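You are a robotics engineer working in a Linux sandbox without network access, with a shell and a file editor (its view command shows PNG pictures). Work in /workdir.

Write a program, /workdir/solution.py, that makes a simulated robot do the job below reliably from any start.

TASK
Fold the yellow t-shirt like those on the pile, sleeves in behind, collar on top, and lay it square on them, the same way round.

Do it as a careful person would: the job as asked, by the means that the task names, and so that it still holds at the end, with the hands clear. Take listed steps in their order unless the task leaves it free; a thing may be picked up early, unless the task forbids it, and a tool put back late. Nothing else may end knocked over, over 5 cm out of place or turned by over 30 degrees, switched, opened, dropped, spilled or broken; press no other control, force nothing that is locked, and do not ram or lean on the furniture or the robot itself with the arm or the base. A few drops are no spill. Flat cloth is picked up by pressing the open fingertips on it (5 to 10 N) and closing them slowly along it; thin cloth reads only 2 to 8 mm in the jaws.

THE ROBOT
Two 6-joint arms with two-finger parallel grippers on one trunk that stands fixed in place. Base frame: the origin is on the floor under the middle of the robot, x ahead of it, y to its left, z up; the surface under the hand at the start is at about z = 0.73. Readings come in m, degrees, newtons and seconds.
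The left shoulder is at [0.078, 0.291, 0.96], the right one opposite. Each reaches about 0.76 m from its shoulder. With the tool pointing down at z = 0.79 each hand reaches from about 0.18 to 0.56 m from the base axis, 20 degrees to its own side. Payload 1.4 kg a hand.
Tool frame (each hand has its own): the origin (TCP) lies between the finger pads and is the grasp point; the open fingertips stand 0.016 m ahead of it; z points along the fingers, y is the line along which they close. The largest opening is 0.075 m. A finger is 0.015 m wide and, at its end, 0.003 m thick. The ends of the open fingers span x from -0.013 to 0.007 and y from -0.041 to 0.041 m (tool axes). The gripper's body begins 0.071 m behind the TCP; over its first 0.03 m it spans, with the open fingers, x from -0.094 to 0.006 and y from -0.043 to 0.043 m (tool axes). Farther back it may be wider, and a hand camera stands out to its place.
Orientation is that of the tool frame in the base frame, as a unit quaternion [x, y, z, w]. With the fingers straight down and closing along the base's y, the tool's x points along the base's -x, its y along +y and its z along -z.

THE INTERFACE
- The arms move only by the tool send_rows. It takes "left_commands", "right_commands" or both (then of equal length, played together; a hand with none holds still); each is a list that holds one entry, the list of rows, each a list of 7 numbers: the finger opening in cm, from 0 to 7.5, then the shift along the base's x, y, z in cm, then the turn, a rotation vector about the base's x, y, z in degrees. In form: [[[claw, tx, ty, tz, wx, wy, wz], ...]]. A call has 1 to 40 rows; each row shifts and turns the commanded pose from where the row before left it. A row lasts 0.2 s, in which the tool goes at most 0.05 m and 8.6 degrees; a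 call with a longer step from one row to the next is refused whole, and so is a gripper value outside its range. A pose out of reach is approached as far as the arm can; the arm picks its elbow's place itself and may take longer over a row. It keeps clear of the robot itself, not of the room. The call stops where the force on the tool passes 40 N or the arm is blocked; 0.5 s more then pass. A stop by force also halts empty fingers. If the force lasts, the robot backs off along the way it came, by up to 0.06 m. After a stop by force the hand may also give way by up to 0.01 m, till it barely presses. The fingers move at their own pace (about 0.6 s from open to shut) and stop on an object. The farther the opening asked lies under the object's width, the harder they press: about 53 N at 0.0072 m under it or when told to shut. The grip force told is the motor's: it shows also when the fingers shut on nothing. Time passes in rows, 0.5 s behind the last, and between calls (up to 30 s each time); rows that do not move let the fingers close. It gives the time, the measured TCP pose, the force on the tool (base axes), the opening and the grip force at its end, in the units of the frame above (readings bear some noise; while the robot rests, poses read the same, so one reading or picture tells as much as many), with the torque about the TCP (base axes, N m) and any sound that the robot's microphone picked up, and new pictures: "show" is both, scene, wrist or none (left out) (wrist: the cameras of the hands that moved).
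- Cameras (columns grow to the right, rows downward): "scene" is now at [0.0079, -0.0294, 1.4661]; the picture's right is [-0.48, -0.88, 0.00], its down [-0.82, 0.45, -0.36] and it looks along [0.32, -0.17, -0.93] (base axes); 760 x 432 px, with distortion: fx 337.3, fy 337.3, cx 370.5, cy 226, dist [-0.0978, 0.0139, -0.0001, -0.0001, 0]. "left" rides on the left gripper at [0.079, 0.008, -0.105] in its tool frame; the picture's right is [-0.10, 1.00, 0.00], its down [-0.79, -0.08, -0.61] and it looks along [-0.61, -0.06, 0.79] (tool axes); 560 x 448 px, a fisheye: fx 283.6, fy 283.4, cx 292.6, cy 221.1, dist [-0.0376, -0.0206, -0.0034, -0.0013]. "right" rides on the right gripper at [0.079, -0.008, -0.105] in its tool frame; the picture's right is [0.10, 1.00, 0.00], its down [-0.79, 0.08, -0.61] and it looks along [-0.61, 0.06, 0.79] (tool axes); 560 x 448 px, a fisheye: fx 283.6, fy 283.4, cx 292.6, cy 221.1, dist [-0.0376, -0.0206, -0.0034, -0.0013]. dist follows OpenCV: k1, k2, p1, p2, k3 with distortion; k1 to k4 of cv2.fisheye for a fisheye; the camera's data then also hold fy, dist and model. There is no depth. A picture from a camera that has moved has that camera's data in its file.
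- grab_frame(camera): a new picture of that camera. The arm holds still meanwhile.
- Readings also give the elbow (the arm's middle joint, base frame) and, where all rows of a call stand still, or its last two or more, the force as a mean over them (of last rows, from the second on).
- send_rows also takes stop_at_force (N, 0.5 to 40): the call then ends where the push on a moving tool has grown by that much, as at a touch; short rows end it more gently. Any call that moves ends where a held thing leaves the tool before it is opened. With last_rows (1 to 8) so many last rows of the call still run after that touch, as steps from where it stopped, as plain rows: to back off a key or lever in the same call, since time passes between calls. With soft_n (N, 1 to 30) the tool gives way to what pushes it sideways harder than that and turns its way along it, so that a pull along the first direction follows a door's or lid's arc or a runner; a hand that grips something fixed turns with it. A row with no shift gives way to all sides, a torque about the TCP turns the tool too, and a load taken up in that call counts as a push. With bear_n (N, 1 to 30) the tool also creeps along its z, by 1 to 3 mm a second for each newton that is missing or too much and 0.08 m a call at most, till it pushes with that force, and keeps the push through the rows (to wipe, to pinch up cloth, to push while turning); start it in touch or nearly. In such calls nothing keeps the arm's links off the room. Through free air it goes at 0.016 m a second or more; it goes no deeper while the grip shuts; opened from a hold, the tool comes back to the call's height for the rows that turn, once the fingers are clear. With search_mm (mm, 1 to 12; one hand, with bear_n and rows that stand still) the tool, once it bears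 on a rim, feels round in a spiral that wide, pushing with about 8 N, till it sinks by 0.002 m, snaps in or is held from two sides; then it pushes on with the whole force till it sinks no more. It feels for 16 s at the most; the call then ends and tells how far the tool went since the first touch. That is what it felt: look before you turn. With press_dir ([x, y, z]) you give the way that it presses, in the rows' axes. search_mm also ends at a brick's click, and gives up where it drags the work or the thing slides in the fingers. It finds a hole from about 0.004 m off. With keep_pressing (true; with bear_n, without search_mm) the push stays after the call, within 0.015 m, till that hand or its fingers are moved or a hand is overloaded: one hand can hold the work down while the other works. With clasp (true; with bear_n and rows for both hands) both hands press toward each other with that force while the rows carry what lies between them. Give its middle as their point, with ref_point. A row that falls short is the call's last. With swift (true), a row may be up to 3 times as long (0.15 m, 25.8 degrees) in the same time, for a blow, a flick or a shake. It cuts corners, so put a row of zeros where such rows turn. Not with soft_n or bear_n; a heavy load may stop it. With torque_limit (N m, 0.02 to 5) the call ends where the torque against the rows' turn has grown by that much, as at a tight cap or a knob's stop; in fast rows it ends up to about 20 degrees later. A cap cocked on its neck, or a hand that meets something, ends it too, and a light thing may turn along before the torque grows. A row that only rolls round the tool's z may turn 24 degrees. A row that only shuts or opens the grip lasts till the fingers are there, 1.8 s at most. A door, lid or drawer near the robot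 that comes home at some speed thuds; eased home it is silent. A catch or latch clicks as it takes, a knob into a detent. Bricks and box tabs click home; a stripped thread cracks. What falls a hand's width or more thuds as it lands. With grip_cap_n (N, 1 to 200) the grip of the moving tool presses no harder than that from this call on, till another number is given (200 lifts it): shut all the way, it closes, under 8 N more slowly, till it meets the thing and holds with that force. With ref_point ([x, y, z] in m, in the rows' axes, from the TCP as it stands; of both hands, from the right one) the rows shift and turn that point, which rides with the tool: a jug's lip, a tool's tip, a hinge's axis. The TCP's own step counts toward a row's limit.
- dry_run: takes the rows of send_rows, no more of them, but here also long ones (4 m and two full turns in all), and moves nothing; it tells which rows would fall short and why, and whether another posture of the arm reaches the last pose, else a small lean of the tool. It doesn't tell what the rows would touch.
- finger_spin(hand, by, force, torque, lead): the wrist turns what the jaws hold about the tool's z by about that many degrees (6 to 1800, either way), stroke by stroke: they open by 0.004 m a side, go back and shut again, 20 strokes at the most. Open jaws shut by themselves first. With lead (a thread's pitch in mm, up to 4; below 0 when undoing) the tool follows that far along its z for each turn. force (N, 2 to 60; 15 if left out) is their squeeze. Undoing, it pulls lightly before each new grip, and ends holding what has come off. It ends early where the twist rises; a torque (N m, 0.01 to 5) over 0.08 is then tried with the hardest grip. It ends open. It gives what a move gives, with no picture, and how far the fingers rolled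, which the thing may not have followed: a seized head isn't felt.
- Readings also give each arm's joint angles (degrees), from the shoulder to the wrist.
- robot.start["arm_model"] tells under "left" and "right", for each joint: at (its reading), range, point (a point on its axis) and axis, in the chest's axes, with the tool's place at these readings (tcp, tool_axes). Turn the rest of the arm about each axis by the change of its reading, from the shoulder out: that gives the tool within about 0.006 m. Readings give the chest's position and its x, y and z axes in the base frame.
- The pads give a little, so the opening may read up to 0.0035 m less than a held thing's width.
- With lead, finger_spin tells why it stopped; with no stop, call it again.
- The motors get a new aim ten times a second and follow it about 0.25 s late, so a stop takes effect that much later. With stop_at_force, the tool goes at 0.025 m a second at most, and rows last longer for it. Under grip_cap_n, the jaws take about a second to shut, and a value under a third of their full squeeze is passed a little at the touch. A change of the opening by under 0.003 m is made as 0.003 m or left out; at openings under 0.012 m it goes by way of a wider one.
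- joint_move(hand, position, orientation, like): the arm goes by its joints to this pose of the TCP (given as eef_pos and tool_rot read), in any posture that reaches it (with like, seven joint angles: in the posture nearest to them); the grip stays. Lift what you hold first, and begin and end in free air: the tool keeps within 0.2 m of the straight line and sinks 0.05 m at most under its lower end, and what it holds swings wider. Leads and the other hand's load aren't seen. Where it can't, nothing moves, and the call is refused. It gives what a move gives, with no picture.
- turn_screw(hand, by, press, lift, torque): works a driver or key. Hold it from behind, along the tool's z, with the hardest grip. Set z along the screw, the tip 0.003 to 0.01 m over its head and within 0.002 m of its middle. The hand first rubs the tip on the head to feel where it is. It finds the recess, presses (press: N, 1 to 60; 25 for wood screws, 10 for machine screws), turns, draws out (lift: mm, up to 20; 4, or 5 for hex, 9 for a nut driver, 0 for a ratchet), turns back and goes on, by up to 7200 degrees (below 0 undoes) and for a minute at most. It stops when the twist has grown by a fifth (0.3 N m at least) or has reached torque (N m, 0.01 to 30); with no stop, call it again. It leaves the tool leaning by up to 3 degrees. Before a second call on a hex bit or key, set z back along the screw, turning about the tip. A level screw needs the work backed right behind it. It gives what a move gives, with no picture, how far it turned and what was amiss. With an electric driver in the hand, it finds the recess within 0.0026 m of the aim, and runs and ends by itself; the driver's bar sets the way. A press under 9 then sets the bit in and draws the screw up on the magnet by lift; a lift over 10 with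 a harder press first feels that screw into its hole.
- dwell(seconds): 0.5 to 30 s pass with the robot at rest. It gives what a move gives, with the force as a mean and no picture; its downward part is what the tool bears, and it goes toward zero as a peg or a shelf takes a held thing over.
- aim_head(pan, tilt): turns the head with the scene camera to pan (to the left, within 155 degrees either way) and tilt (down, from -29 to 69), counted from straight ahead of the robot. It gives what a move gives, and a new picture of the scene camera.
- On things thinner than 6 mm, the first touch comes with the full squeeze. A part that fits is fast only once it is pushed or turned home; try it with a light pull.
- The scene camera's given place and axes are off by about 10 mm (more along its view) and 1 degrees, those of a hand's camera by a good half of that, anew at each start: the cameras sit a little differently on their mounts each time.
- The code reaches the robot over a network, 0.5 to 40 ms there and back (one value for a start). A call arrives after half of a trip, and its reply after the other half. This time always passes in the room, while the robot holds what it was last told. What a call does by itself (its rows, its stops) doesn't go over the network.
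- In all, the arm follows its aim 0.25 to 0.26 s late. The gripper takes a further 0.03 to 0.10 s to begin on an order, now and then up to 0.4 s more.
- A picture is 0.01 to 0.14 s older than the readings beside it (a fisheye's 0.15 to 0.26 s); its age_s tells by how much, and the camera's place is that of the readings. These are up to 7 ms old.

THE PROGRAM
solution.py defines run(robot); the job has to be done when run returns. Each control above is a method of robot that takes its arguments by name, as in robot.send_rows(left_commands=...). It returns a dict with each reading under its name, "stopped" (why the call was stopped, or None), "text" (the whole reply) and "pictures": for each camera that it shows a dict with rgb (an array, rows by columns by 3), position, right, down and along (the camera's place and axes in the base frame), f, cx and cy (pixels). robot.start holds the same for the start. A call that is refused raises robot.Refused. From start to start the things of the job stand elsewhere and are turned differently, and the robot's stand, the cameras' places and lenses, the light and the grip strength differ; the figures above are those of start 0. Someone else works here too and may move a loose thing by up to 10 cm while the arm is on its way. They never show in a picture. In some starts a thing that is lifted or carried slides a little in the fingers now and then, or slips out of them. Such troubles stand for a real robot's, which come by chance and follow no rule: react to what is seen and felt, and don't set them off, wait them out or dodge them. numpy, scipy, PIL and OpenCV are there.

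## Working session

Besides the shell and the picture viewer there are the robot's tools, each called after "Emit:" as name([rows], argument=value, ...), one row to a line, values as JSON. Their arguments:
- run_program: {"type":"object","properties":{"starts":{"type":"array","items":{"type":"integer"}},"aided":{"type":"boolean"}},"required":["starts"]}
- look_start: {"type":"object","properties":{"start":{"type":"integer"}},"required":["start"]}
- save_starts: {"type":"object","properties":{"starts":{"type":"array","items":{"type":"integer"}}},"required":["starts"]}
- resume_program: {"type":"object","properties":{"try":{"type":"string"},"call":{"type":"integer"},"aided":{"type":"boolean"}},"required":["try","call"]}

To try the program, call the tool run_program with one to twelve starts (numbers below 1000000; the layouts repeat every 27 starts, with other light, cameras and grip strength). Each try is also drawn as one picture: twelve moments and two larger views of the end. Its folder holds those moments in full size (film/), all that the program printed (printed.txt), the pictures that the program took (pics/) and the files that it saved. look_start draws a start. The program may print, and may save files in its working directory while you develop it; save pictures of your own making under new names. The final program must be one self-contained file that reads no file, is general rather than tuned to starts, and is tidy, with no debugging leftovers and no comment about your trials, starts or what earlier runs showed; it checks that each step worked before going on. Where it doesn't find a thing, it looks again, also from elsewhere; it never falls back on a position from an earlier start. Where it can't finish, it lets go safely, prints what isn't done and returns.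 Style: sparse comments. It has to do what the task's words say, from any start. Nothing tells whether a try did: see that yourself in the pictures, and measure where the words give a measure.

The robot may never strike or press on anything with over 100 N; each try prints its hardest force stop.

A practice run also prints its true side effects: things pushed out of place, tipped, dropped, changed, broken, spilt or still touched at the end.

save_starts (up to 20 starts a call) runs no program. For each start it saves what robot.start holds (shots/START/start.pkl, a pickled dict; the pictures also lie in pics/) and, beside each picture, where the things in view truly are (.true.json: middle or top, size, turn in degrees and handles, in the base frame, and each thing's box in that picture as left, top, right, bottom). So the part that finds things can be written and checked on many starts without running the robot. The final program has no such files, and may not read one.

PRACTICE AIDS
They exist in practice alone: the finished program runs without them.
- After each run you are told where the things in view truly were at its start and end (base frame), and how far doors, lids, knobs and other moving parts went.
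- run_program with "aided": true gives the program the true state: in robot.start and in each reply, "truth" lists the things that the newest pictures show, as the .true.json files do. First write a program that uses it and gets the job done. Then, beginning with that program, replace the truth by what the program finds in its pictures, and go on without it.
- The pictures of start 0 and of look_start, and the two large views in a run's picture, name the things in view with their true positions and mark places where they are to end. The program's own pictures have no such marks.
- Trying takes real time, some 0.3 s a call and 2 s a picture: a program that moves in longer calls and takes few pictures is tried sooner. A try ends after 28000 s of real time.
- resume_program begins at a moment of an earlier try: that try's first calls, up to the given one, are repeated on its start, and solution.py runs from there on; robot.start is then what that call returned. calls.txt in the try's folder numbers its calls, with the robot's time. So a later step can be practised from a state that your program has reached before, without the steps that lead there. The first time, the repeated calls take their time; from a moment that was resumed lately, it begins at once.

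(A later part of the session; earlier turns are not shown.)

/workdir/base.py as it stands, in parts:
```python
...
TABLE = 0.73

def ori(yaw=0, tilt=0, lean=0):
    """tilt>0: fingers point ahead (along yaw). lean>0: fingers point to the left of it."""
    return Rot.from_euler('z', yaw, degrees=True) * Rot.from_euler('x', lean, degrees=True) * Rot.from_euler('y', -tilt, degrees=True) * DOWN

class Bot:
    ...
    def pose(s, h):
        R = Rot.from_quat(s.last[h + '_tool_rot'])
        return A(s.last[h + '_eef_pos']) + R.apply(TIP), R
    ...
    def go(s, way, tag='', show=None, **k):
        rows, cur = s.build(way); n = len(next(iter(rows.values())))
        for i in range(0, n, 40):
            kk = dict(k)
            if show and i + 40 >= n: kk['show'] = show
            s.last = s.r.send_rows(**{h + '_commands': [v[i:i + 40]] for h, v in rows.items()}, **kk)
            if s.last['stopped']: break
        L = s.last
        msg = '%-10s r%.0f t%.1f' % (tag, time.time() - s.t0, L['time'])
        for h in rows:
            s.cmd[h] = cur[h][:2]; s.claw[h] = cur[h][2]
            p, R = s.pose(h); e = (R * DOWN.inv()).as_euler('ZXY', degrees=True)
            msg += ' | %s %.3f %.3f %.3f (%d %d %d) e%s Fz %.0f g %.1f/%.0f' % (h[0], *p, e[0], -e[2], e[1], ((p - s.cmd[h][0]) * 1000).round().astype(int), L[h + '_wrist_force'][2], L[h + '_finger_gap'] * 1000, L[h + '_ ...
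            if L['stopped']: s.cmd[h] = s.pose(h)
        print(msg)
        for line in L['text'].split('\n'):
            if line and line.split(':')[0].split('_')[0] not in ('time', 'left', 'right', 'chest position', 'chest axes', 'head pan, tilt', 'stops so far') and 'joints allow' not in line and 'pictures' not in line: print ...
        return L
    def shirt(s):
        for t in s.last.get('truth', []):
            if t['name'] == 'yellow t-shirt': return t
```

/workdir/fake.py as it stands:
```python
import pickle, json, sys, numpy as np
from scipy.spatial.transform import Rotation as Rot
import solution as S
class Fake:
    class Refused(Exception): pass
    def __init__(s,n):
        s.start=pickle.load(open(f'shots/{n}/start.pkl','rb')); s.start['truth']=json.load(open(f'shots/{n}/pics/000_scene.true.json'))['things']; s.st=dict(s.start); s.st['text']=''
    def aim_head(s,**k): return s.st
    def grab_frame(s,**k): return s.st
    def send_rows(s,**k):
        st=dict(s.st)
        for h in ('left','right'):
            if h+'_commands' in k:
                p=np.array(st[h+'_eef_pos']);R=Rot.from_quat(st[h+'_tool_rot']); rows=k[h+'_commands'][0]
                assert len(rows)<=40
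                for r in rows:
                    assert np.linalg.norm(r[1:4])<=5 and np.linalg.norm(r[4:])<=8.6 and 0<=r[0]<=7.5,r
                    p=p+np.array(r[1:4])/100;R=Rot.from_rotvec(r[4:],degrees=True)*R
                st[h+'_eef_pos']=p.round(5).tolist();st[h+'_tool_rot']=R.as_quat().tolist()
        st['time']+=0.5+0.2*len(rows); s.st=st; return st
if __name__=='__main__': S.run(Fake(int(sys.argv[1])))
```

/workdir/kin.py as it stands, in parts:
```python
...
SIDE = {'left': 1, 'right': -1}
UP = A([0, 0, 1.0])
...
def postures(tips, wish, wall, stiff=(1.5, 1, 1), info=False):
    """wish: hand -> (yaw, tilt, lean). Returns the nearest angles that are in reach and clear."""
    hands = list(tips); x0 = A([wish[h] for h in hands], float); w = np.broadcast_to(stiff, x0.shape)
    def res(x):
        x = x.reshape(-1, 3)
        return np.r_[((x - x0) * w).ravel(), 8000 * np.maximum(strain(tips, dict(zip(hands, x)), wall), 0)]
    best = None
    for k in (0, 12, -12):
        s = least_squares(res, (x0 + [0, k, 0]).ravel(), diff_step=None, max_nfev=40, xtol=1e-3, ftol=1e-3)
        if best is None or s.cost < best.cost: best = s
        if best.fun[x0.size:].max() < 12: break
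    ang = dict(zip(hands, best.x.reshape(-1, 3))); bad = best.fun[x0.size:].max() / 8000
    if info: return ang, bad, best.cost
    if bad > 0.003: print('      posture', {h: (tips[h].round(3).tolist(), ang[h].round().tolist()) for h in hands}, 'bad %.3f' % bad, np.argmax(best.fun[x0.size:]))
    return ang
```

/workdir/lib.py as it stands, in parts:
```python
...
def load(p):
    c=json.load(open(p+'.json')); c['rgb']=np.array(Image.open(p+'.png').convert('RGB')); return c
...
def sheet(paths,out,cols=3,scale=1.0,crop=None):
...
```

View /workdir/v/a.png

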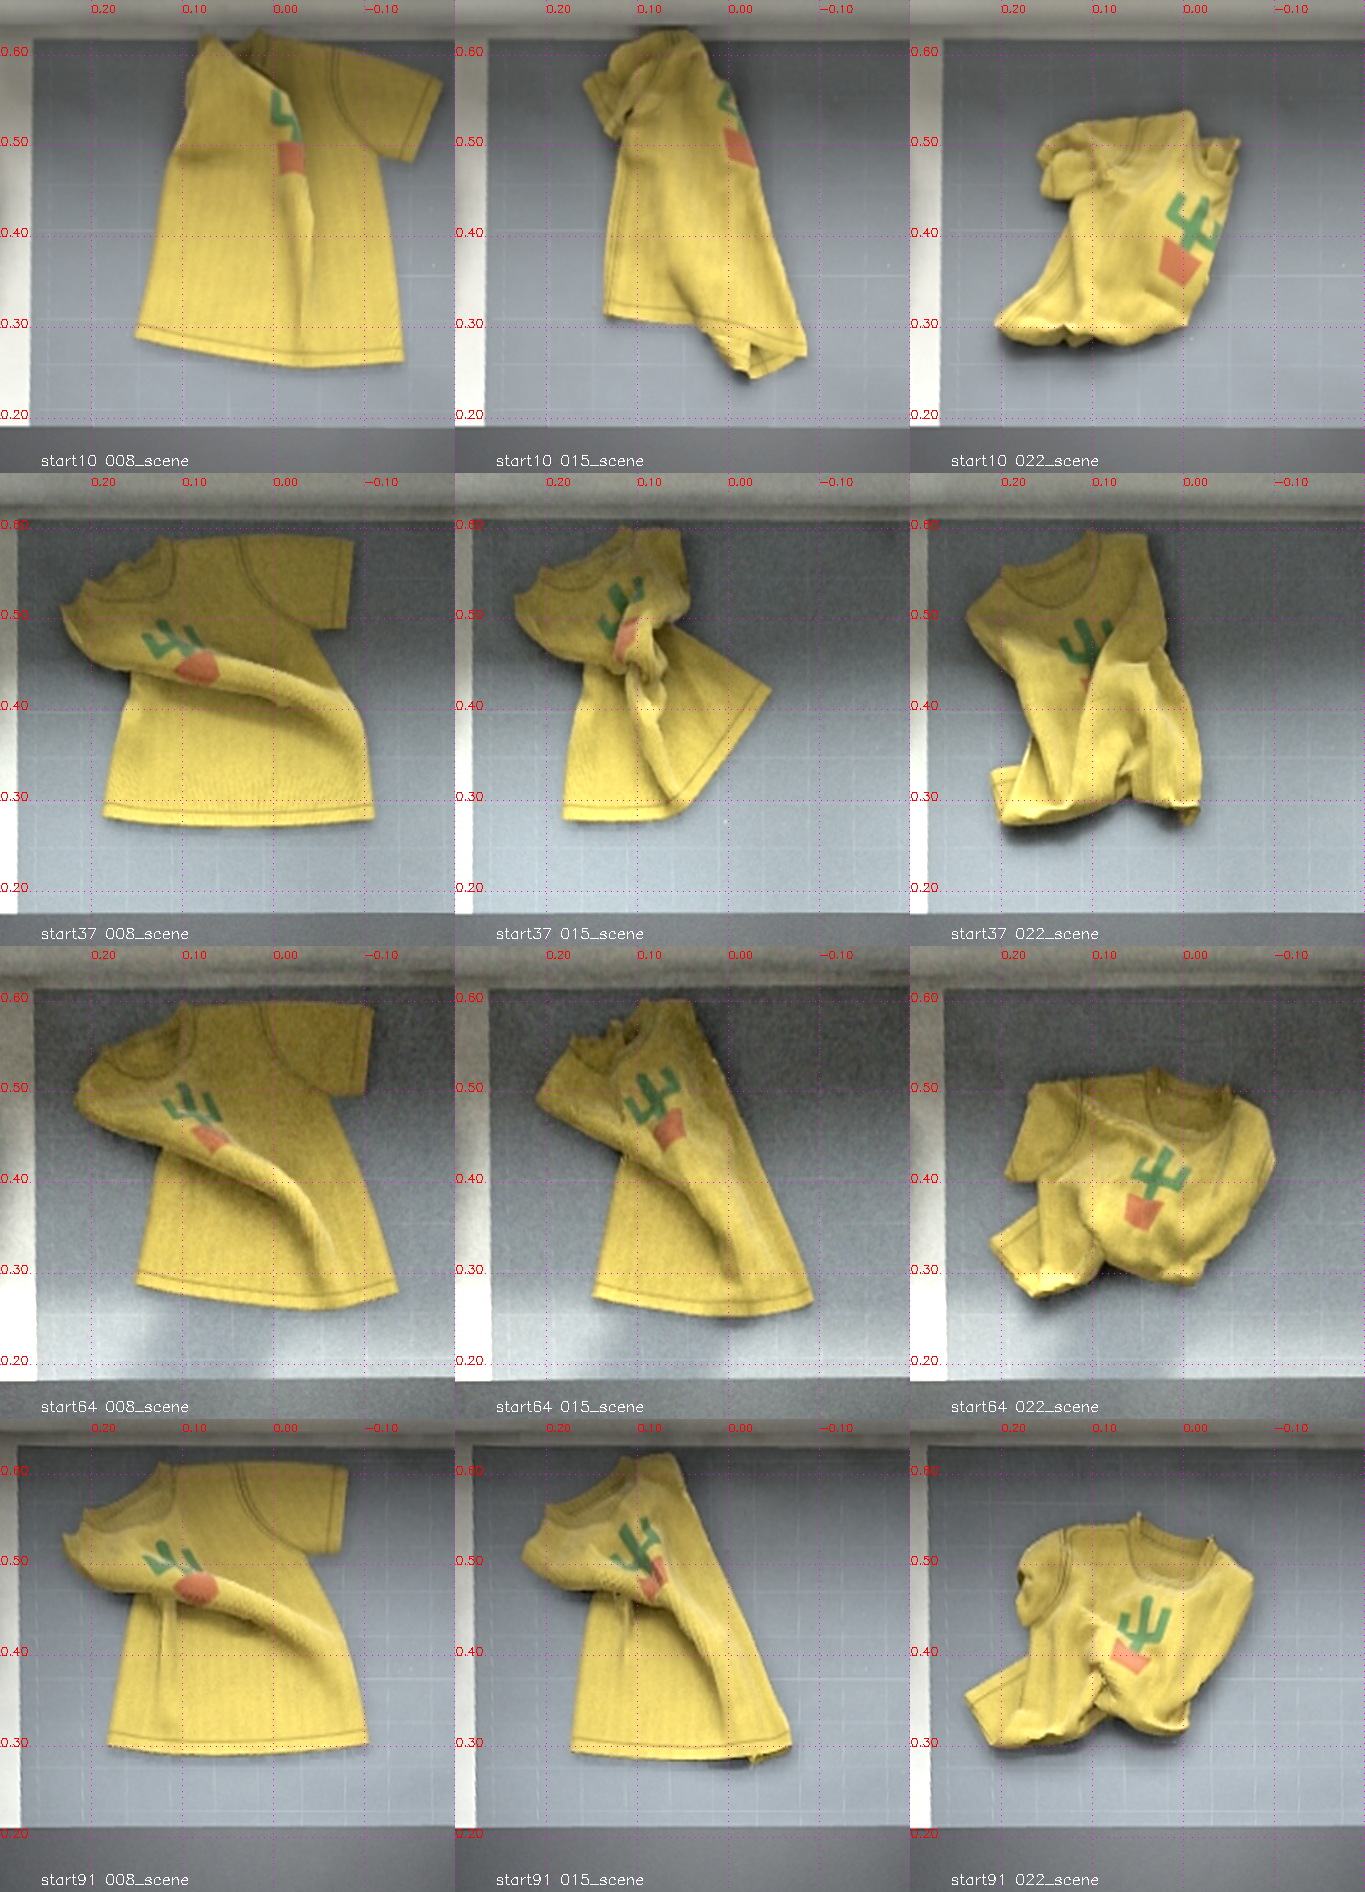

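```bash
cd /workdir && grep -h "op1 shut\|op2 shut" runs/008_start*/printed.txt | cut -c1-200; python3 - <<'E'
from lib import *
sheet([f'runs/008_start{s}/pics/{n}.png' for s in (64,91) for n in ('002_right','003_right','003_left')],'v/a.png',3)
E
cat runs/008_start64/calls.txt | head -8 | cut -c1-300
```

```text
op1 shut   r54 t8.1 | l 0.567 0.067 0.728 (-1 36 0) e[ 9 -5 18] Fz 4 g 1.8/46 | r 0.234 0.087 0.737 (-1 -14 2) e[ 3  9 26] Fz 8 g 0.0/42
op2 shut   r220 t23.6 | l 0.582 0.034 0.737 (33 45 -3) e[ 14 -11  29] Fz 3 g 14.7/2 | r 0.267 -0.062 0.735 (11 -4 1) e[ 4  5 27] Fz 2 g 13.6/0
op1 shut   r197 t17.7 | l 0.567 0.067 0.728 (-1 36 -1) e[10 -5 18] Fz 5 g 2.4/54 | r 0.232 0.087 0.737 (-1 -14 2) e[ 1  9 27] Fz 10 g 0.0/26
op2 shut   r336 t41.0 | l 0.580 0.038 0.733 (33 44 -2) e[10 -6 22] Fz 4 g 1.9/44 | r 0.265 -0.059 0.730 (11 -4 1) e[ 2  9 20] Fz 10 g 0.0/23
op1 shut   r191 t17.1 | l 0.564 0.067 0.728 (-1 36 0) e[ 7 -4 17] Fz 5 g 2.4/52 | r 0.233 0.086 0.737 (-1 -14 2) e[ 2  9 26] Fz 9 g 0.0/23
op2 shut   r322 t39.6 | l 0.574 0.038 0.733 (33 42 0) e[ 7 -4 21] Fz 4 g 2.4/54 | r 0.266 -0.055 0.731 (11 -2 2) e[ 2 13 19] Fz 10 g 0.0/29
op1 shut   r68 t8.2 | l 0.565 0.067 0.728 (-1 36 0) e[ 7 -4 18] Fz 2 g 2.2/54 | r 0.233 0.085 0.737 (-1 -14 1) e[ 2  6 26] Fz 9 g 1.8/54
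op2 shut   r212 t26.6 | l 0.579 0.037 0.733 (33 44 -2) e[ 9 -7 22] Fz 5 g 2.5/54 | r 0.265 -0.059 0.732 (11 -4 1) e[ 2  9 22] Fz 12 g 2.9/54
op1 shut   r104 t8.3 | l 0.567 0.067 0.728 (0 36 -1) e[10 -2 18] Fz 4 g 2.7/54 | r 0.234 0.088 0.737 (-1 -14 2) e[ 4 11 27] Fz 10 g 1.6/52
op2 shut   r219 t26.6 | l 0.577 0.039 0.733 (33 44 -1) e[ 8 -4 22] Fz 4 g 0.0/34 | r 0.264 -0.059 0.732 (12 -5 1) e[ 1  9 22] Fz 11 g 1.9/54
op1 shut   r186 t16.8 | l 0.565 0.068 0.728 (-1 36 0) e[ 8 -2 18] Fz 4 g 2.6/54 | r 0.233 0.088 0.737 (-1 -14 2) e[ 3  9 26] Fz 8 g 0.0/42
op2 shut   r290 t35.5 | l 0.579 0.037 0.733 (33 44 -1) e[10 -6 23] Fz 3 g 2.2/46 | r 0.262 -0.052 0.731 (11 -5 3) e[-3 15 21] Fz 9 g 0.0/31
op1 shut   r205 t17.0 | l 0.567 0.068 0.728 (-1 36 0) e[ 9 -3 18] Fz 5 g 2.4/54 | r 0.233 0.087 0.737 (-1 -14 2) e[ 2  9 26] Fz 10 g 0.0/20
op2 shut   r321 t36.0 | l 0.580 0.036 0.733 (33 44 -2) e[12 -8 24] Fz 3 g 2.3/54 | r 0.263 -0.061 0.732 (12 -5 1) e[-2  5 22] Fz 12 g 1.7/55
op1 shut   r237 t21.9 | l 0.568 0.066 0.728 (-1 36 -1) e[10 -4 19] Fz 5 g 2.6/46 | r 0.233 0.088 0.737 (-1 -14 1) e[ 1  9 26] Fz 10 g 0.0/29
op2 shut   r355 t40.5 | l 0.580 0.037 0.733 (33 44 -2) e[ 9 -8 22] Fz 5 g 2.2/54 | r 0.265 -0.067 0.731 (11 -5 0) e[ 0  1 21] Fz 12 g 1.8/52
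1 1.2 s aim_head
2 4.0 s send_rows
3 17.0 s send_rows
4 19.9 s send_rows
5 23.5 s send_rows
6 25.3 s send_rows
7 28.4 s send_rows
8 31.7 s send_rows
```

View /workdir/v/a.png

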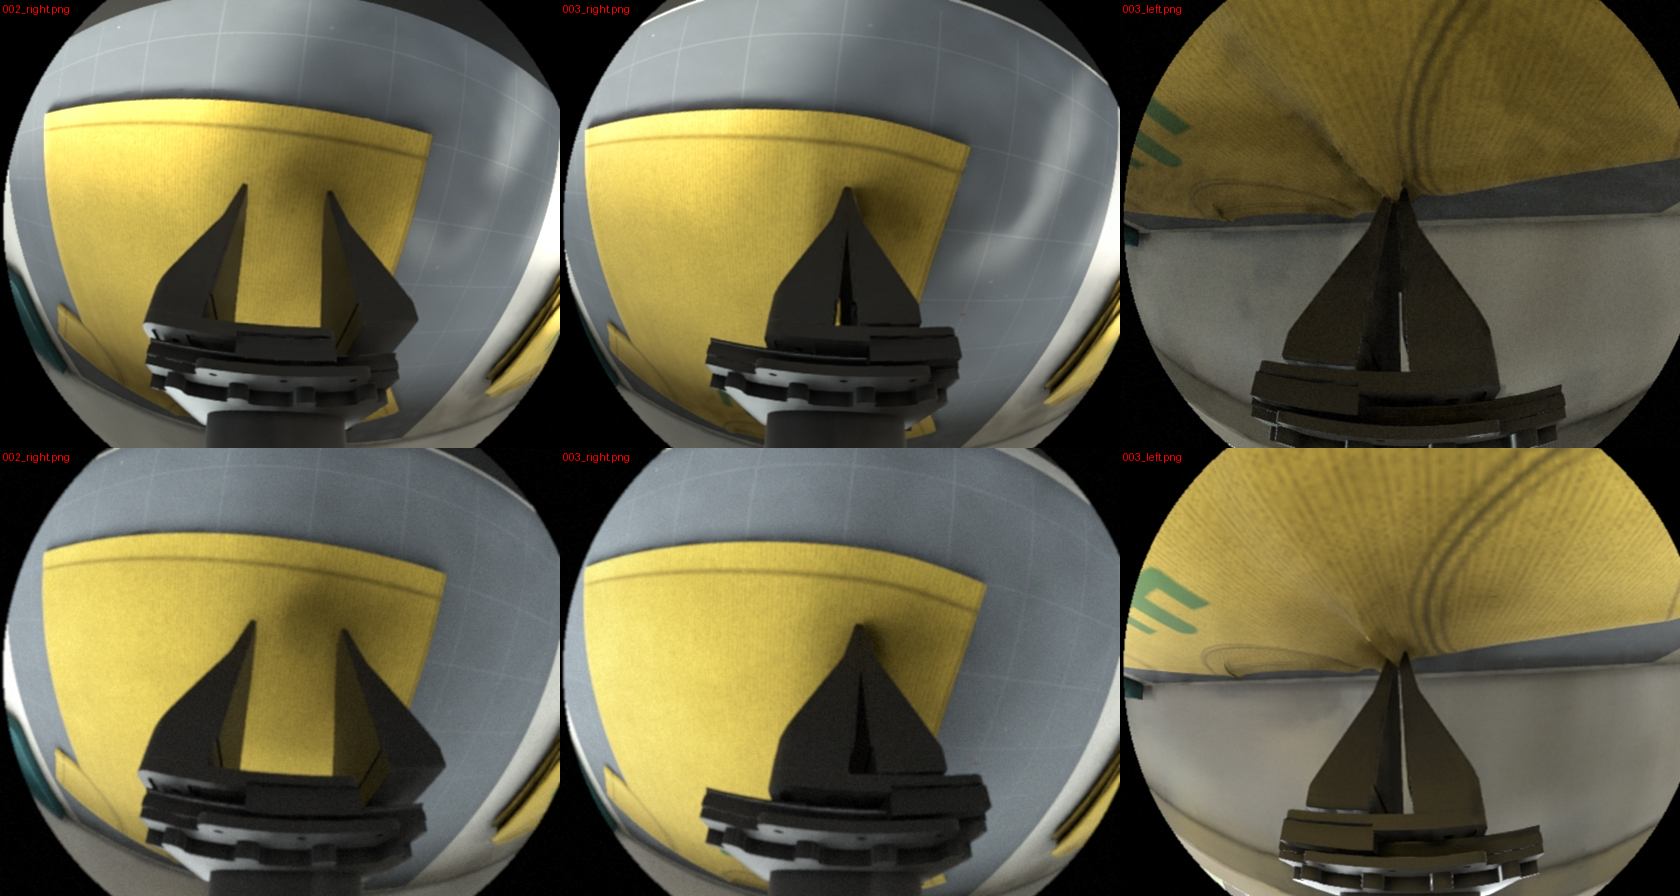

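```bash
cd /workdir && ls runs runs/006_start10; grep -h -i "shut\|pinch" runs/00[1-6]*/printed.txt | cut -c1-190 | head -50
```

```text
runs:
002_start1
004_start8
005_start8
006_start10
006_start19
006_start26
008_start10
008_start118
008_start145
008_start172
008_start199
008_start37
008_start64
008_start91

runs/006_start10:
calls.txt
film
film.png
pics
printed.txt
solution.py
op1 shut: real 46 t 7.3 rows 7 None
op2 shut: real 181 t 25.1 rows 7 None
op1 shut: real 50 t 8.3 rows 10 None
op2 shut: real 176 t 26.9 rows 10 None
op1 shut: real 34 t 6.8 rows 5 None
op2 shut: real 165 t 24.6 rows 5 None
```

```bash
cd /workdir && grep -h -A2 "shut" runs/006*/printed.txt | cut -c1-190; grep -n -A14 "def pinch" runs/006_start10/solution.py | cut -c1-260; tail -30 runs/005_start8/printed.txt | cut -c1-200
```

```text
op1 shut: real 46 t 7.3 rows 7 None
    left  [0.5646 0.0566 0.729 ] err [ 6.1  2.8 15.2] [ 0.2 -1.1  0.1] F [-5.8, 3.5, 3.9] gap 0.0032 53.8 [28.3, 61.3, 0.0, 68.6, 21.9, 103.8, 23.6]
    right [0.2345 0.0827 0.7383] err [ 3.5 22.5 22.9] [ 4.3 -0.  -0.6] F [3.1, 3.4, 8.5] gap 0.0028 53.6 [54.2, 56.9, 0.0, 77.3, 50.3, 76.0, 55.0]
--
op2 shut: real 181 t 25.1 rows 7 None
    left  [ 0.5629 -0.0111  0.7317] err [  7.9 -14.   15.7] [-2.1 -2.7  0.1] F [3.1, -3.6, 2.0] gap 0.0021 53.7 [37.3, 68.4, 0.0, 56.0, 28.1, 118.9, 47.0]
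    right [ 0.2437 -0.092   0.7313] err [ 1.1 -5.3 15.3] [-0.2  0.1  0.3] F [-0.5, -3.6, 6.5] gap 0.0021 18.7 [41.6, 41.1, 0.0, 109.9, 39.5, 85.8, 25.1]
--
op1 shut: real 50 t 8.3 rows 10 None
    left  [0.5556 0.0848 0.7238] err [2.2 2.4 8.3] [ 0.2 -0.7 -0.2] F [-4.2, 2.8, 2.0] gap 0.0041 15.1 [26.1, 57.9, 0.0, 76.8, 17.7, 104.0, 24.6]
    right [0.2273 0.0959 0.7397] err [ 1.6 25.6 25.8] [ 5.   0.6 -0.8] F [2.1, 5.5, 8.4] gap 0.0037 11.6 [55.9, 59.1, 0.0, 72.7, 52.7, 75.3, 53.3]
--
op2 shut: real 176 t 26.9 rows 10 None
    left  [ 0.5638 -0.0023  0.7249] err [ 11.1 -15.   13.9] [-2.2 -3.   0.1] F [3.0, -4.8, 1.9] gap 0.0019 55.9 [36.8, 67.0, 0.0, 61.1, 23.0, 119.5, 46.2]
    right [ 0.2395 -0.0875  0.732 ] err [ -2.5 -11.   17.5] [-1.5  1.2  0.3] F [-0.5, -4.1, 8.5] gap 0.0043 12.1 [42.5, 42.0, 0.0, 108.5, 41.1, 85.5, 25.8]
--
op1 shut: real 34 t 6.8 rows 5 None
    left  [0.5601 0.0673 0.7333] err [ 7.2  0.6 19.2] [-0.2 -1.5 -0.2] F [-5.6, 3.2, 4.5] gap 0.0025 52.1 [27.4, 58.4, 0.0, 73.6, 19.2, 103.6, 23.6]
    right [0.2296 0.0898 0.7394] err [ 3.7 20.3 25.1] [ 3.9  0.6 -0.9] F [2.9, 3.3, 8.3] gap 0.0043 10.7 [55.2, 58.3, 0.0, 74.4, 52.4, 75.7, 55.2]
--
op2 shut: real 165 t 24.6 rows 5 None
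    left  [ 0.5692 -0.0209  0.7344] err [ 12.4 -21.4  21.4] [-3.  -4.  -0.4] F [2.5, -5.7, 3.3] gap 0.0029 51.4 [38.0, 68.9, 0.0, 55.2, 25.9, 119.8, 46.7]
    right [ 0.2446 -0.0967  0.7346] err [-0.3 -6.6 20.1] [-1.   1.   0.3] F [1.0, -3.1, 13.2] gap 0.0029 17.6 [40.7, 41.1, 0.0, 109.5, 40.9, 85.6, 24.1]
103:def pinch(b, grips, opening, wall, tag):
104-    """grips: hand -> (inner fingertip place, outward unit, yaw, tilt)"""
105-    R = {}; P = {}
106-    for h, (p, out, yaw, tilt) in grips.items():
107-        P[h] = p + out * (opening / 200 + 0.002); R[h] = posture(h, P[h], yaw, tilt, wall=wall, level=True)
108-    def high(h):
109-        p = P[h] + UP * 0.07; p[0] = min(p[0], wall - 0.11); return p
110-    b.go([{h: (high(h) + [0, 0.08 * SIDE[h], 0.03], posture(h, high(h) + [0, 0.08 * SIDE[h], 0.03], grips[h][2], grips[h][3], wall=wall), opening) for h in P},
111-          {h: (high(h) - UP * 0.03, R[h]) for h in P}, {h: (P[h] + UP * 0.02,) for h in P}], tag + ' over', show='wrist')
112-    off = {h: (b.cmd[h][0] - b.pose(h)[0]) for h in P}
113-    b.go([{**{h: (P[h] + off[h] * 0.5 - UP * 0.014,) for h in P}, 'n': 4}], tag + ' press')
114-    n = int(opening / 0.6)
115-    b.go([{**{h: (b.cmd[h][0] - grips[h][1] * (opening / 200 - 0.002), None, 0) for h in P}, 'n': n}], tag + ' shut', show='wrist')
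116-    return R
117-
right far y 0 0.2 
    every row is in reach
    right hand would fall short: row 5 (row 5: the arm can't take that pose from this posture; short by 0.009 m and 0.0 degrees; no clear posture reaches the last pose from here; it does with the tool
right far y 0 0.24 
    every row is in reach
    left hand would fall short: row 5 (row 5: the arm would meet the other arm; short by 0.004 m and 0.0 degrees; another posture of the arm reaches the last pose)
right far y 0 0.3 
    right hand would fall short: row 6 (row 6: the arm is stretched; short by 0.004 m and 0.0 degrees; no clear posture reaches the last pose from here; it does with the tool turned by [8.0, -11.0, 7.
    left hand would fall short: row 6 (row 6: the arm would meet the other arm; short by 0.019 m and 0.0 degrees; another posture of the arm reaches the last pose) | right hand would fall short: row 6
right far y 0.1 0.2 
    right hand would fall short: row 7 (row 7: the arm can't take that pose from this posture; short by 0.053 m and 0.0 degrees; no clear posture reaches the last pose from here; it does with the tool
    right hand would fall short: row 5, 6 (row 5: the arm can't take that pose from this posture; short by 0.012 m and 0.0 degrees; no clear posture reaches the last pose from here; it does with the t
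right far y 0.1 0.24 
    right hand would fall short: row 7 (row 7: the arm is stretched; short by 0.042 m and 0.0 degrees; no clear posture reaches the last pose from here; it does with the tool turned by [17.0, -21.0, 1
    right hand would fall short: row 6 (row 6: the arm can't take that pose from this posture; short by 0.062 m and 0.0 degrees; no clear posture reaches the last pose from here; it does with the tool
right far y 0.1 0.3 
    right hand would fall short: row 6, 7 (row 6: the arm is stretched; short by 0.006 m and 0.0 degrees; no clear posture reaches the last pose from here)
    left hand would fall short: row 7 (row 7: the arm would meet the other arm; short by 0.011 m and 0.0 degrees; another posture of the arm reaches the last pose) | right hand would fall short: row 6
right far y 0.2 0.2 
    right hand would fall short: row 7, 8, 9 (row 7: the arm can't take that pose from this posture; short by 0.047 m and 0.0 degrees; no clear posture reaches the last pose from here)
    right hand would fall short: row 6, 7, 8 (row 6: the arm can't take that pose from this posture; short by 0.022 m and 0.0 degrees; no clear posture reaches the last pose from here)
right far y 0.2 0.24 
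    right hand would fall short: row 7, 8, 9 (row 7: the arm is stretched; short by 0.018 m and 0.0 degrees; no clear posture reaches the last pose from here)
    right hand would fall short: row 7, 8 (row 7: the arm can't take that pose from this posture; short by 0.065 m and 0.0 degrees; no clear posture reaches the last pose from here)
right far y 0.2 0.3 
    right hand would fall short: row 7, 8, 9 (row 7: the arm is stretched; short by 0.021 m and 0.0 degrees; no clear posture reaches the last pose from here)
    right hand would fall short: row 7, 8, 9 (row 7: the arm can't take that pose from this posture; short by 0.034 m and 0.0 degrees; no clear posture reaches the last pose from here)
: real 33 t 6.0 rows 10 None
    left  [0.54   0.0028 0.7863] err [-0.   2.8  6.3] [-0.7 -0.1 -0.2] F [-2.9, 1.7, 0.4] gap 0.075 0.1 [34.5, 58.5, 0.0, 59.7, 35.9, 106.0, 30.8]
    right [ 0.2098 -0.0041  0.7823] err [-0.2 -4.1  2.3] [-0.3 -0.1  0. ] F [-2.1, -3.2, 1.4] gap 0.075 0.1 [51.7, 37.7, 0.0, 101.1, 48.9, 80.9, 51.2]
```

```bash
cd /workdir && python3 - <<'E'
from lib import *
P=[]
for s in [64,118,172,199]:
    P+=[f'runs/008_start{s}/pics/{n}.png' for n in ('020_scene','026_scene','031_scene')]
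sheet(P,'v/a.png',3,1.5,crop=(90,40,470,380))
E
```

```text
(no output)
```

View /workdir/v/a.png

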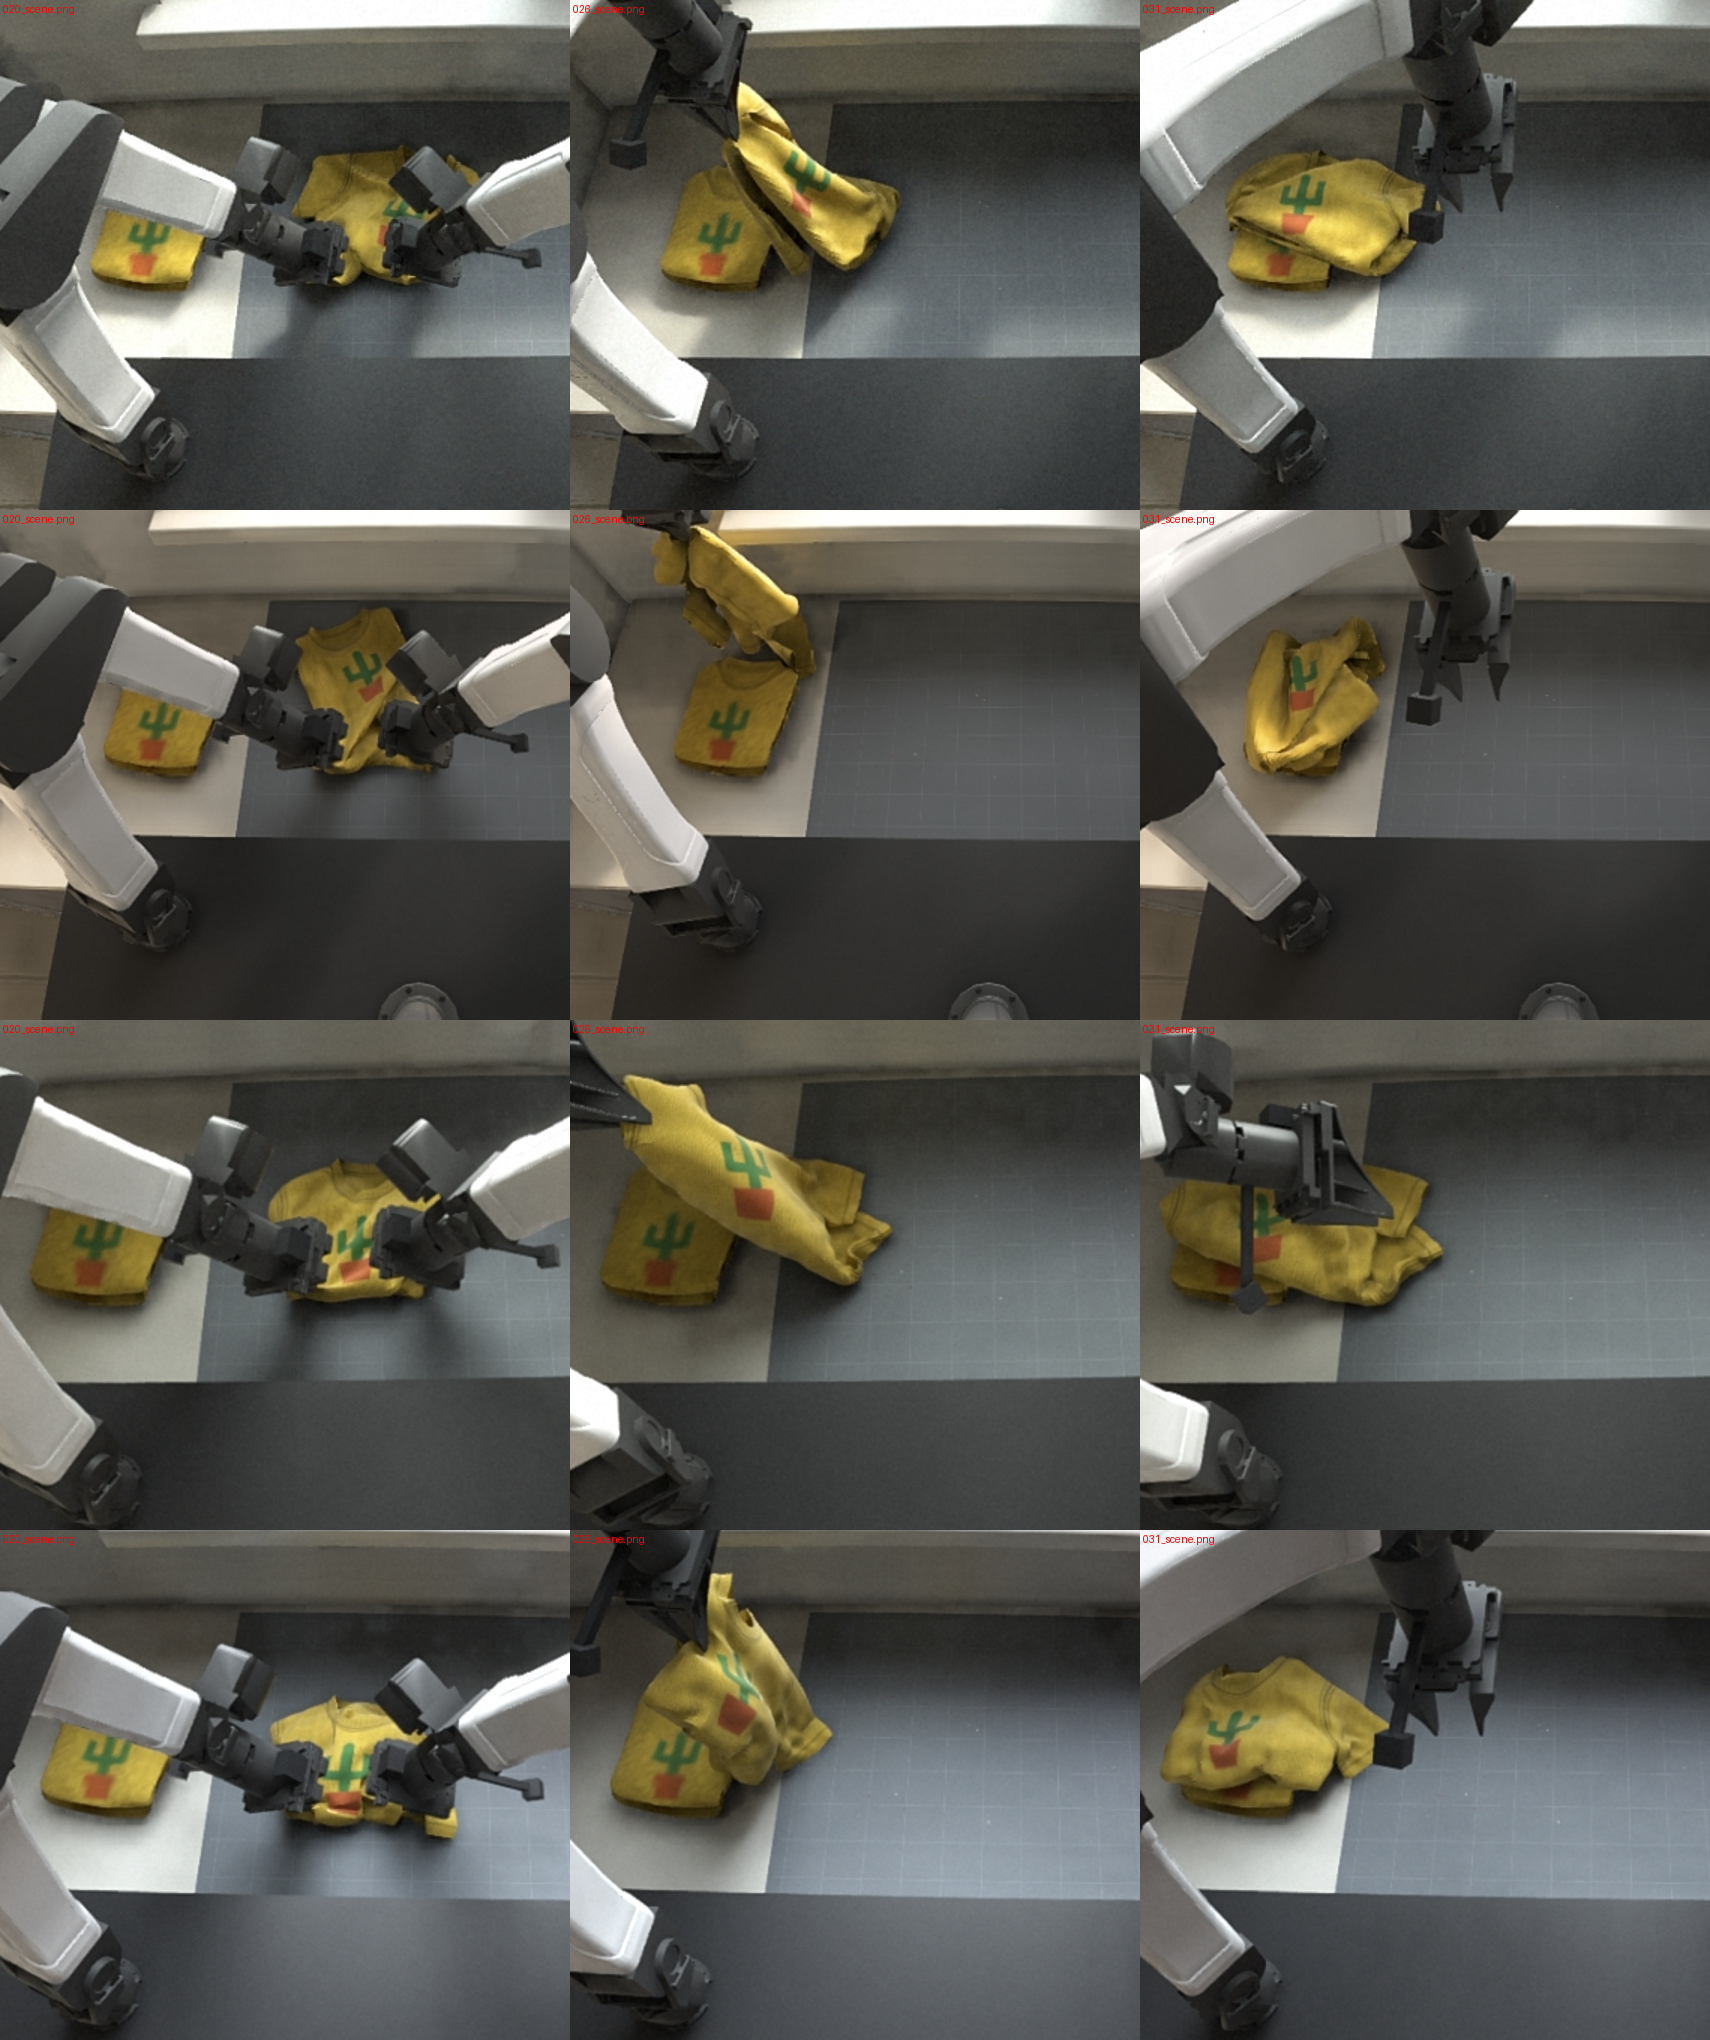

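View /workdir/runs/008_start118/film.png

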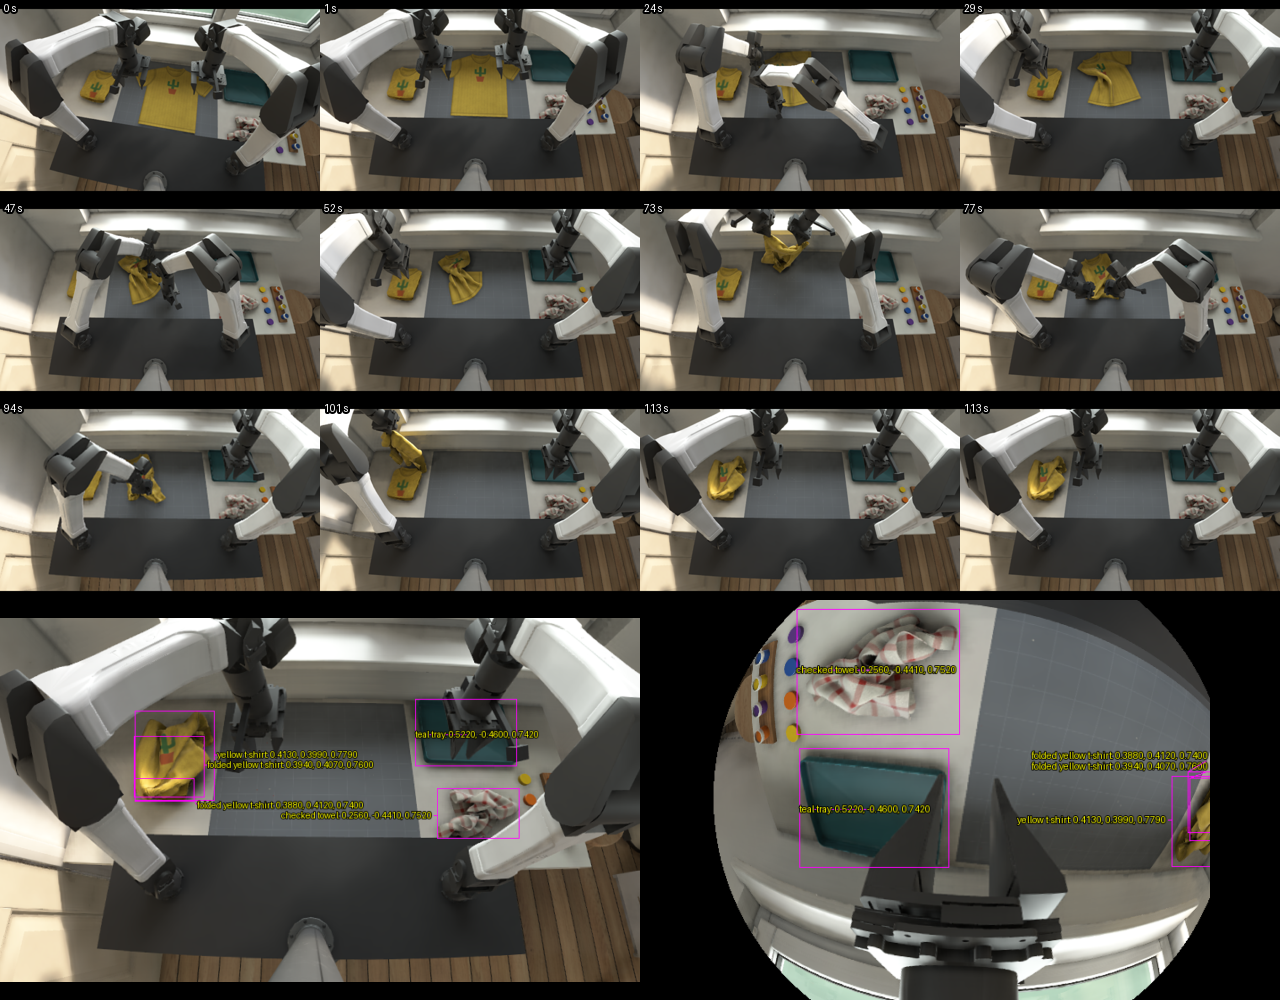

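```bash
cd /workdir && python3 - <<'E'
import json,numpy as np
A=np.array
def unit(a): return A([np.cos(np.radians(a)),np.sin(np.radians(a))])
for s in range(27):
    T=json.load(open(f'shots/{s}/pics/000_scene.true.json'))['things']
    import glob
    for f in glob.glob(f'shots/{s}/pics/*.true.json'): T+=json.load(open(f))['things']
    p=max((t for t in T if t['name'].startswith('folded')),key=lambda t:t['centre'][2]); c=A(p['centre'][:2]); a=p['yaw']+90
    t=[t for t in T if t['name']=='yellow t-shirt'][0]; o=A(t['own_corners'])[:,:2]; H=(o[0]+o[1])/2; d=A(t['neck'][:2])-H
    B=A([0.06,-0.3]); eu,ev=unit(a),unit(a+90)
    print(s,'pile',c.round(2),round(a),'near-right %.3f mid-right %.3f far-right %.3f'%tuple(np.linalg.norm(c+eu*u-ev*0.08-B) for u in (-0.095,0,0.085)),'| hem',H.round(2),round(np.degrees(np.arctan2(d[1],d[0]))),'neck %.3f'%t['neck'][0])
E
```

```text
0 pile [0.48 0.36] 16 near-right 0.658 mid-right 0.732 far-right 0.802 | hem [ 0.21 -0.02] -2 neck 0.596
1 pile [0.5  0.36] -27 near-right 0.711 mid-right 0.717 far-right 0.732 | hem [ 0.27 -0.05] -11 neck 0.653
2 pile [0.35 0.45] 7 near-right 0.688 mid-right 0.732 far-right 0.779 | hem [ 0.22 -0.02] 11 neck 0.602
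3 pile [0.38 0.35] 5 near-right 0.604 mid-right 0.653 far-right 0.705 | hem [ 0.2  -0.07] 2 neck 0.583
4 pile [0.35 0.29] 8 near-right 0.539 mid-right 0.593 far-right 0.650 | hem [ 0.2  -0.08] -2 neck 0.581
5 pile [0.36 0.28] -13 near-right 0.559 mid-right 0.577 far-right 0.606 | hem [ 0.18 -0.13] 3 neck 0.562
6 pile [0.41 0.45] 6 near-right 0.711 mid-right 0.759 far-right 0.810 | hem [0.18 0.03] -1 neck 0.562
7 pile [0.51 0.32] -14 near-right 0.657 mid-right 0.691 far-right 0.731 | hem [ 0.29 -0.1 ] 7 neck 0.671
8 pile [0.39 0.38] 23 near-right 0.634 mid-right 0.707 far-right 0.777 | hem [0.22 0.02] 2 neck 0.605
9 pile [0.53 0.25] 16 near-right 0.600 mid-right 0.682 far-right 0.758 | hem [ 0.25 -0.13] 9 neck 0.633
10 pile [0.39 0.41] -6 near-right 0.678 mid-right 0.707 far-right 0.742 | hem [ 0.21 -0.02] -1 neck 0.591
11 pile [0.42 0.31] 15 near-right 0.588 mid-right 0.658 far-right 0.726 | hem [ 0.18 -0.06] 2 neck 0.562
12 pile [0.41 0.51] -20 near-right 0.802 mid-right 0.803 far-right 0.814 | hem [0.2  0.04] 2 neck 0.586
13 pile [0.39 0.43] -31 near-right 0.745 mid-right 0.727 far-right 0.721 | hem [ 0.18 -0.04] -1 neck 0.561
14 pile [0.38 0.39] -25 near-right 0.689 mid-right 0.682 far-right 0.687 | hem [ 0.18 -0.06] 2 neck 0.565
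15 pile [0.36 0.48] 2 near-right 0.723 mid-right 0.760 far-right 0.800 | hem [0.26 0.09] -1 neck 0.641
16 pile [0.32 0.32] 8 near-right 0.558 mid-right 0.606 far-right 0.658 | hem [ 0.26 -0.02] -4 neck 0.646
17 pile [0.49 0.47] -10 near-right 0.779 mid-right 0.808 far-right 0.843 | hem [0.27 0.06] 3 neck 0.652
18 pile [0.35 0.38] 16 near-right 0.616 mid-right 0.677 far-right 0.738 | hem [ 0.26 -0.01] 2 neck 0.642
19 pile [0.47 0.35] 6 near-right 0.649 mid-right 0.709 far-right 0.768 | hem [0.2 0. ] 2 neck 0.589
20 pile [0.32 0.34] 11 near-right 0.567 mid-right 0.619 far-right 0.674 | hem [ 0.2  -0.03] -4 neck 0.585
21 pile [0.38 0.26] 27 near-right 0.524 mid-right 0.607 far-right 0.683 | hem [ 0.2  -0.08] -11 neck 0.576
22 pile [0.51 0.27] 32 near-right 0.615 mid-right 0.707 far-right 0.790 | hem [ 0.29 -0.11] -5 neck 0.673
23 pile [0.4  0.34] -2 near-right 0.607 mid-right 0.647 far-right 0.693 | hem [ 0.22 -0.08] 4 neck 0.603
24 pile [0.55 0.47] 2 near-right 0.793 mid-right 0.848 far-right 0.902 | hem [0.22 0.09] -8 neck 0.602
25 pile [0.33 0.46] -12 near-right 0.724 mid-right 0.731 far-right 0.748 | hem [ 0.19 -0.  ] 10 neck 0.571
26 pile [0.27 0.43] 7 near-right 0.651 mid-right 0.687 far-right 0.728 | hem [ 0.2  -0.01] 0 neck 0.586
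```

```bash
cd /workdir && cp exp.py exp_fold1.py && python3 - <<'E'
t=open('base.py').read()
t=t.replace("        print(msg)\n","        log(msg)\n").replace("print('    !', line[:200])","log('    !', line[:200])")
t=t.replace("def ori(","def log(*a):\n    print(*a, file=open('log.txt', 'a'))\n\ndef ori(",1)
open('base.py','w').write(t)
t=open('kin.py').read().replace("print('      posture'","log('      posture'"); open('kin.py','w').write(t)
E
cat > exp.py <<'E'

import json
wall = 0.64
def W(tips, wish, stiff=(1.5, 1, 1), claw=None, **k):
    ang = postures(tips, wish, wall, stiff)
    return {**{h: (tips[h], ori(*ang[h]), claw) for h in tips}, **k}

def run(robot):
    b = Bot(robot); rng = np.random.default_rng(int(robot.start['pictures']['scene']['f'] * 100))
    robot.aim_head(pan=0, tilt=69)
    t = b.shirt()
    o = A(t['own_corners']); H = (o[0] + o[1]) / 2; H[2] = TABLE; d = A(t['neck']) - H; a0 = np.degrees(np.arctan2(d[1], d[0]))
    eu, ev = unit(a0), unit(a0 + 90); out = []
    for i, (u, v) in enumerate([(0.05, 0.1), (0.25, 0.1), (0.12, 0.075), (0.30, 0.12), (0.18, 0.11), (0.07, 0.07), (0.22, 0.07)]):
        P = {h: H + eu * (u + rng.uniform(-.01, .01)) + ev * v * SIDE[h] for h in SIDE}
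        wish = {h: (a0 + rng.choice([0, 0, 20, -20]), rng.choice([-14, -4, 8, 30]), 0) for h in SIDE}
        ang = postures(P, wish, wall, (1.5, 1, 30))
        op = float(rng.choice([3, 4, 5.5])); press = {h: float(rng.choice([0.003, 0.009, 0.016, 0.026])) for h in SIDE}; style = str(rng.choice(['ramp', 'steps', 'shot', 'ramp']))
        b.go([{h: (P[h] + UP * 0.04, ori(*ang[h]), op) for h in P}, {h: (P[h] + UP * 0.02,) for h in P}], 'over')
        free = {h: b.last[h + '_wrist_force'][2] for h in P}; off = {h: (b.cmd[h][0] - b.pose(h)[0]) * 0.5 for h in P}
        n = int((op - 1.3) / 0.45)
        def at(dz, claw=None, n=1): return {**{h: (P[h] + off[h] - UP * (press[h] + dz), None, claw) for h in P}, 'n': n}
        way = [at(0, None, 3)]
        if style == 'ramp':
            way += [at(0.0015 * (j % 2 == 0), op - (op - 1.3) * (j + 1) / n) for j in range(n)] + [at(0.003, 0)]
        if style == 'steps': way += [at(0, 1.3, 3), at(0, 0)]
        if style == 'shot': way += [at(0, 0)]
        t0 = b.last['time']
        L = b.go(way, 'shut', show='wrist' if i < 2 else None)
        for h in P:
            out.append(dict(i=i, h=h, op=op, press=press[h], style=style, yaw=ang[h][0] - a0, tilt=ang[h][1], gap=L[h + '_finger_gap'], ff=L[h + '_finger_force'], Fz=L[h + '_wrist_force'][2], free=free[h], p=b.pose(h)[0].tolist(), cmd=b.cmd[h][0].tolist(), P=P[h].tolist(), dt=L['time'] - t0))
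        json.dump(out, open('out.json', 'w'))
        b.go([at(0, op, 3), {**{h: (P[h] + UP * 0.04,) for h in P}, 'n': 2}], 'open')
    b.go([{h: (A([0.3, 0.3 * SIDE[h], 0.96]), ori()) for h in SIDE}], 'park', show='scene')
E
cat base.py kin.py exp.py > solution.py; python3 fake.py 10; grep -c . log.txt; grep posture log.txt; rm -f log.txt out.json
```

```text
23
      posture {'left': ([0.501, 0.098, 0.73], [-34.0, 3.0, 0.0]), 'right': ([0.494, -0.142, 0.73], [-33.0, 2.0, 0.0])} bad 0.005 6
```

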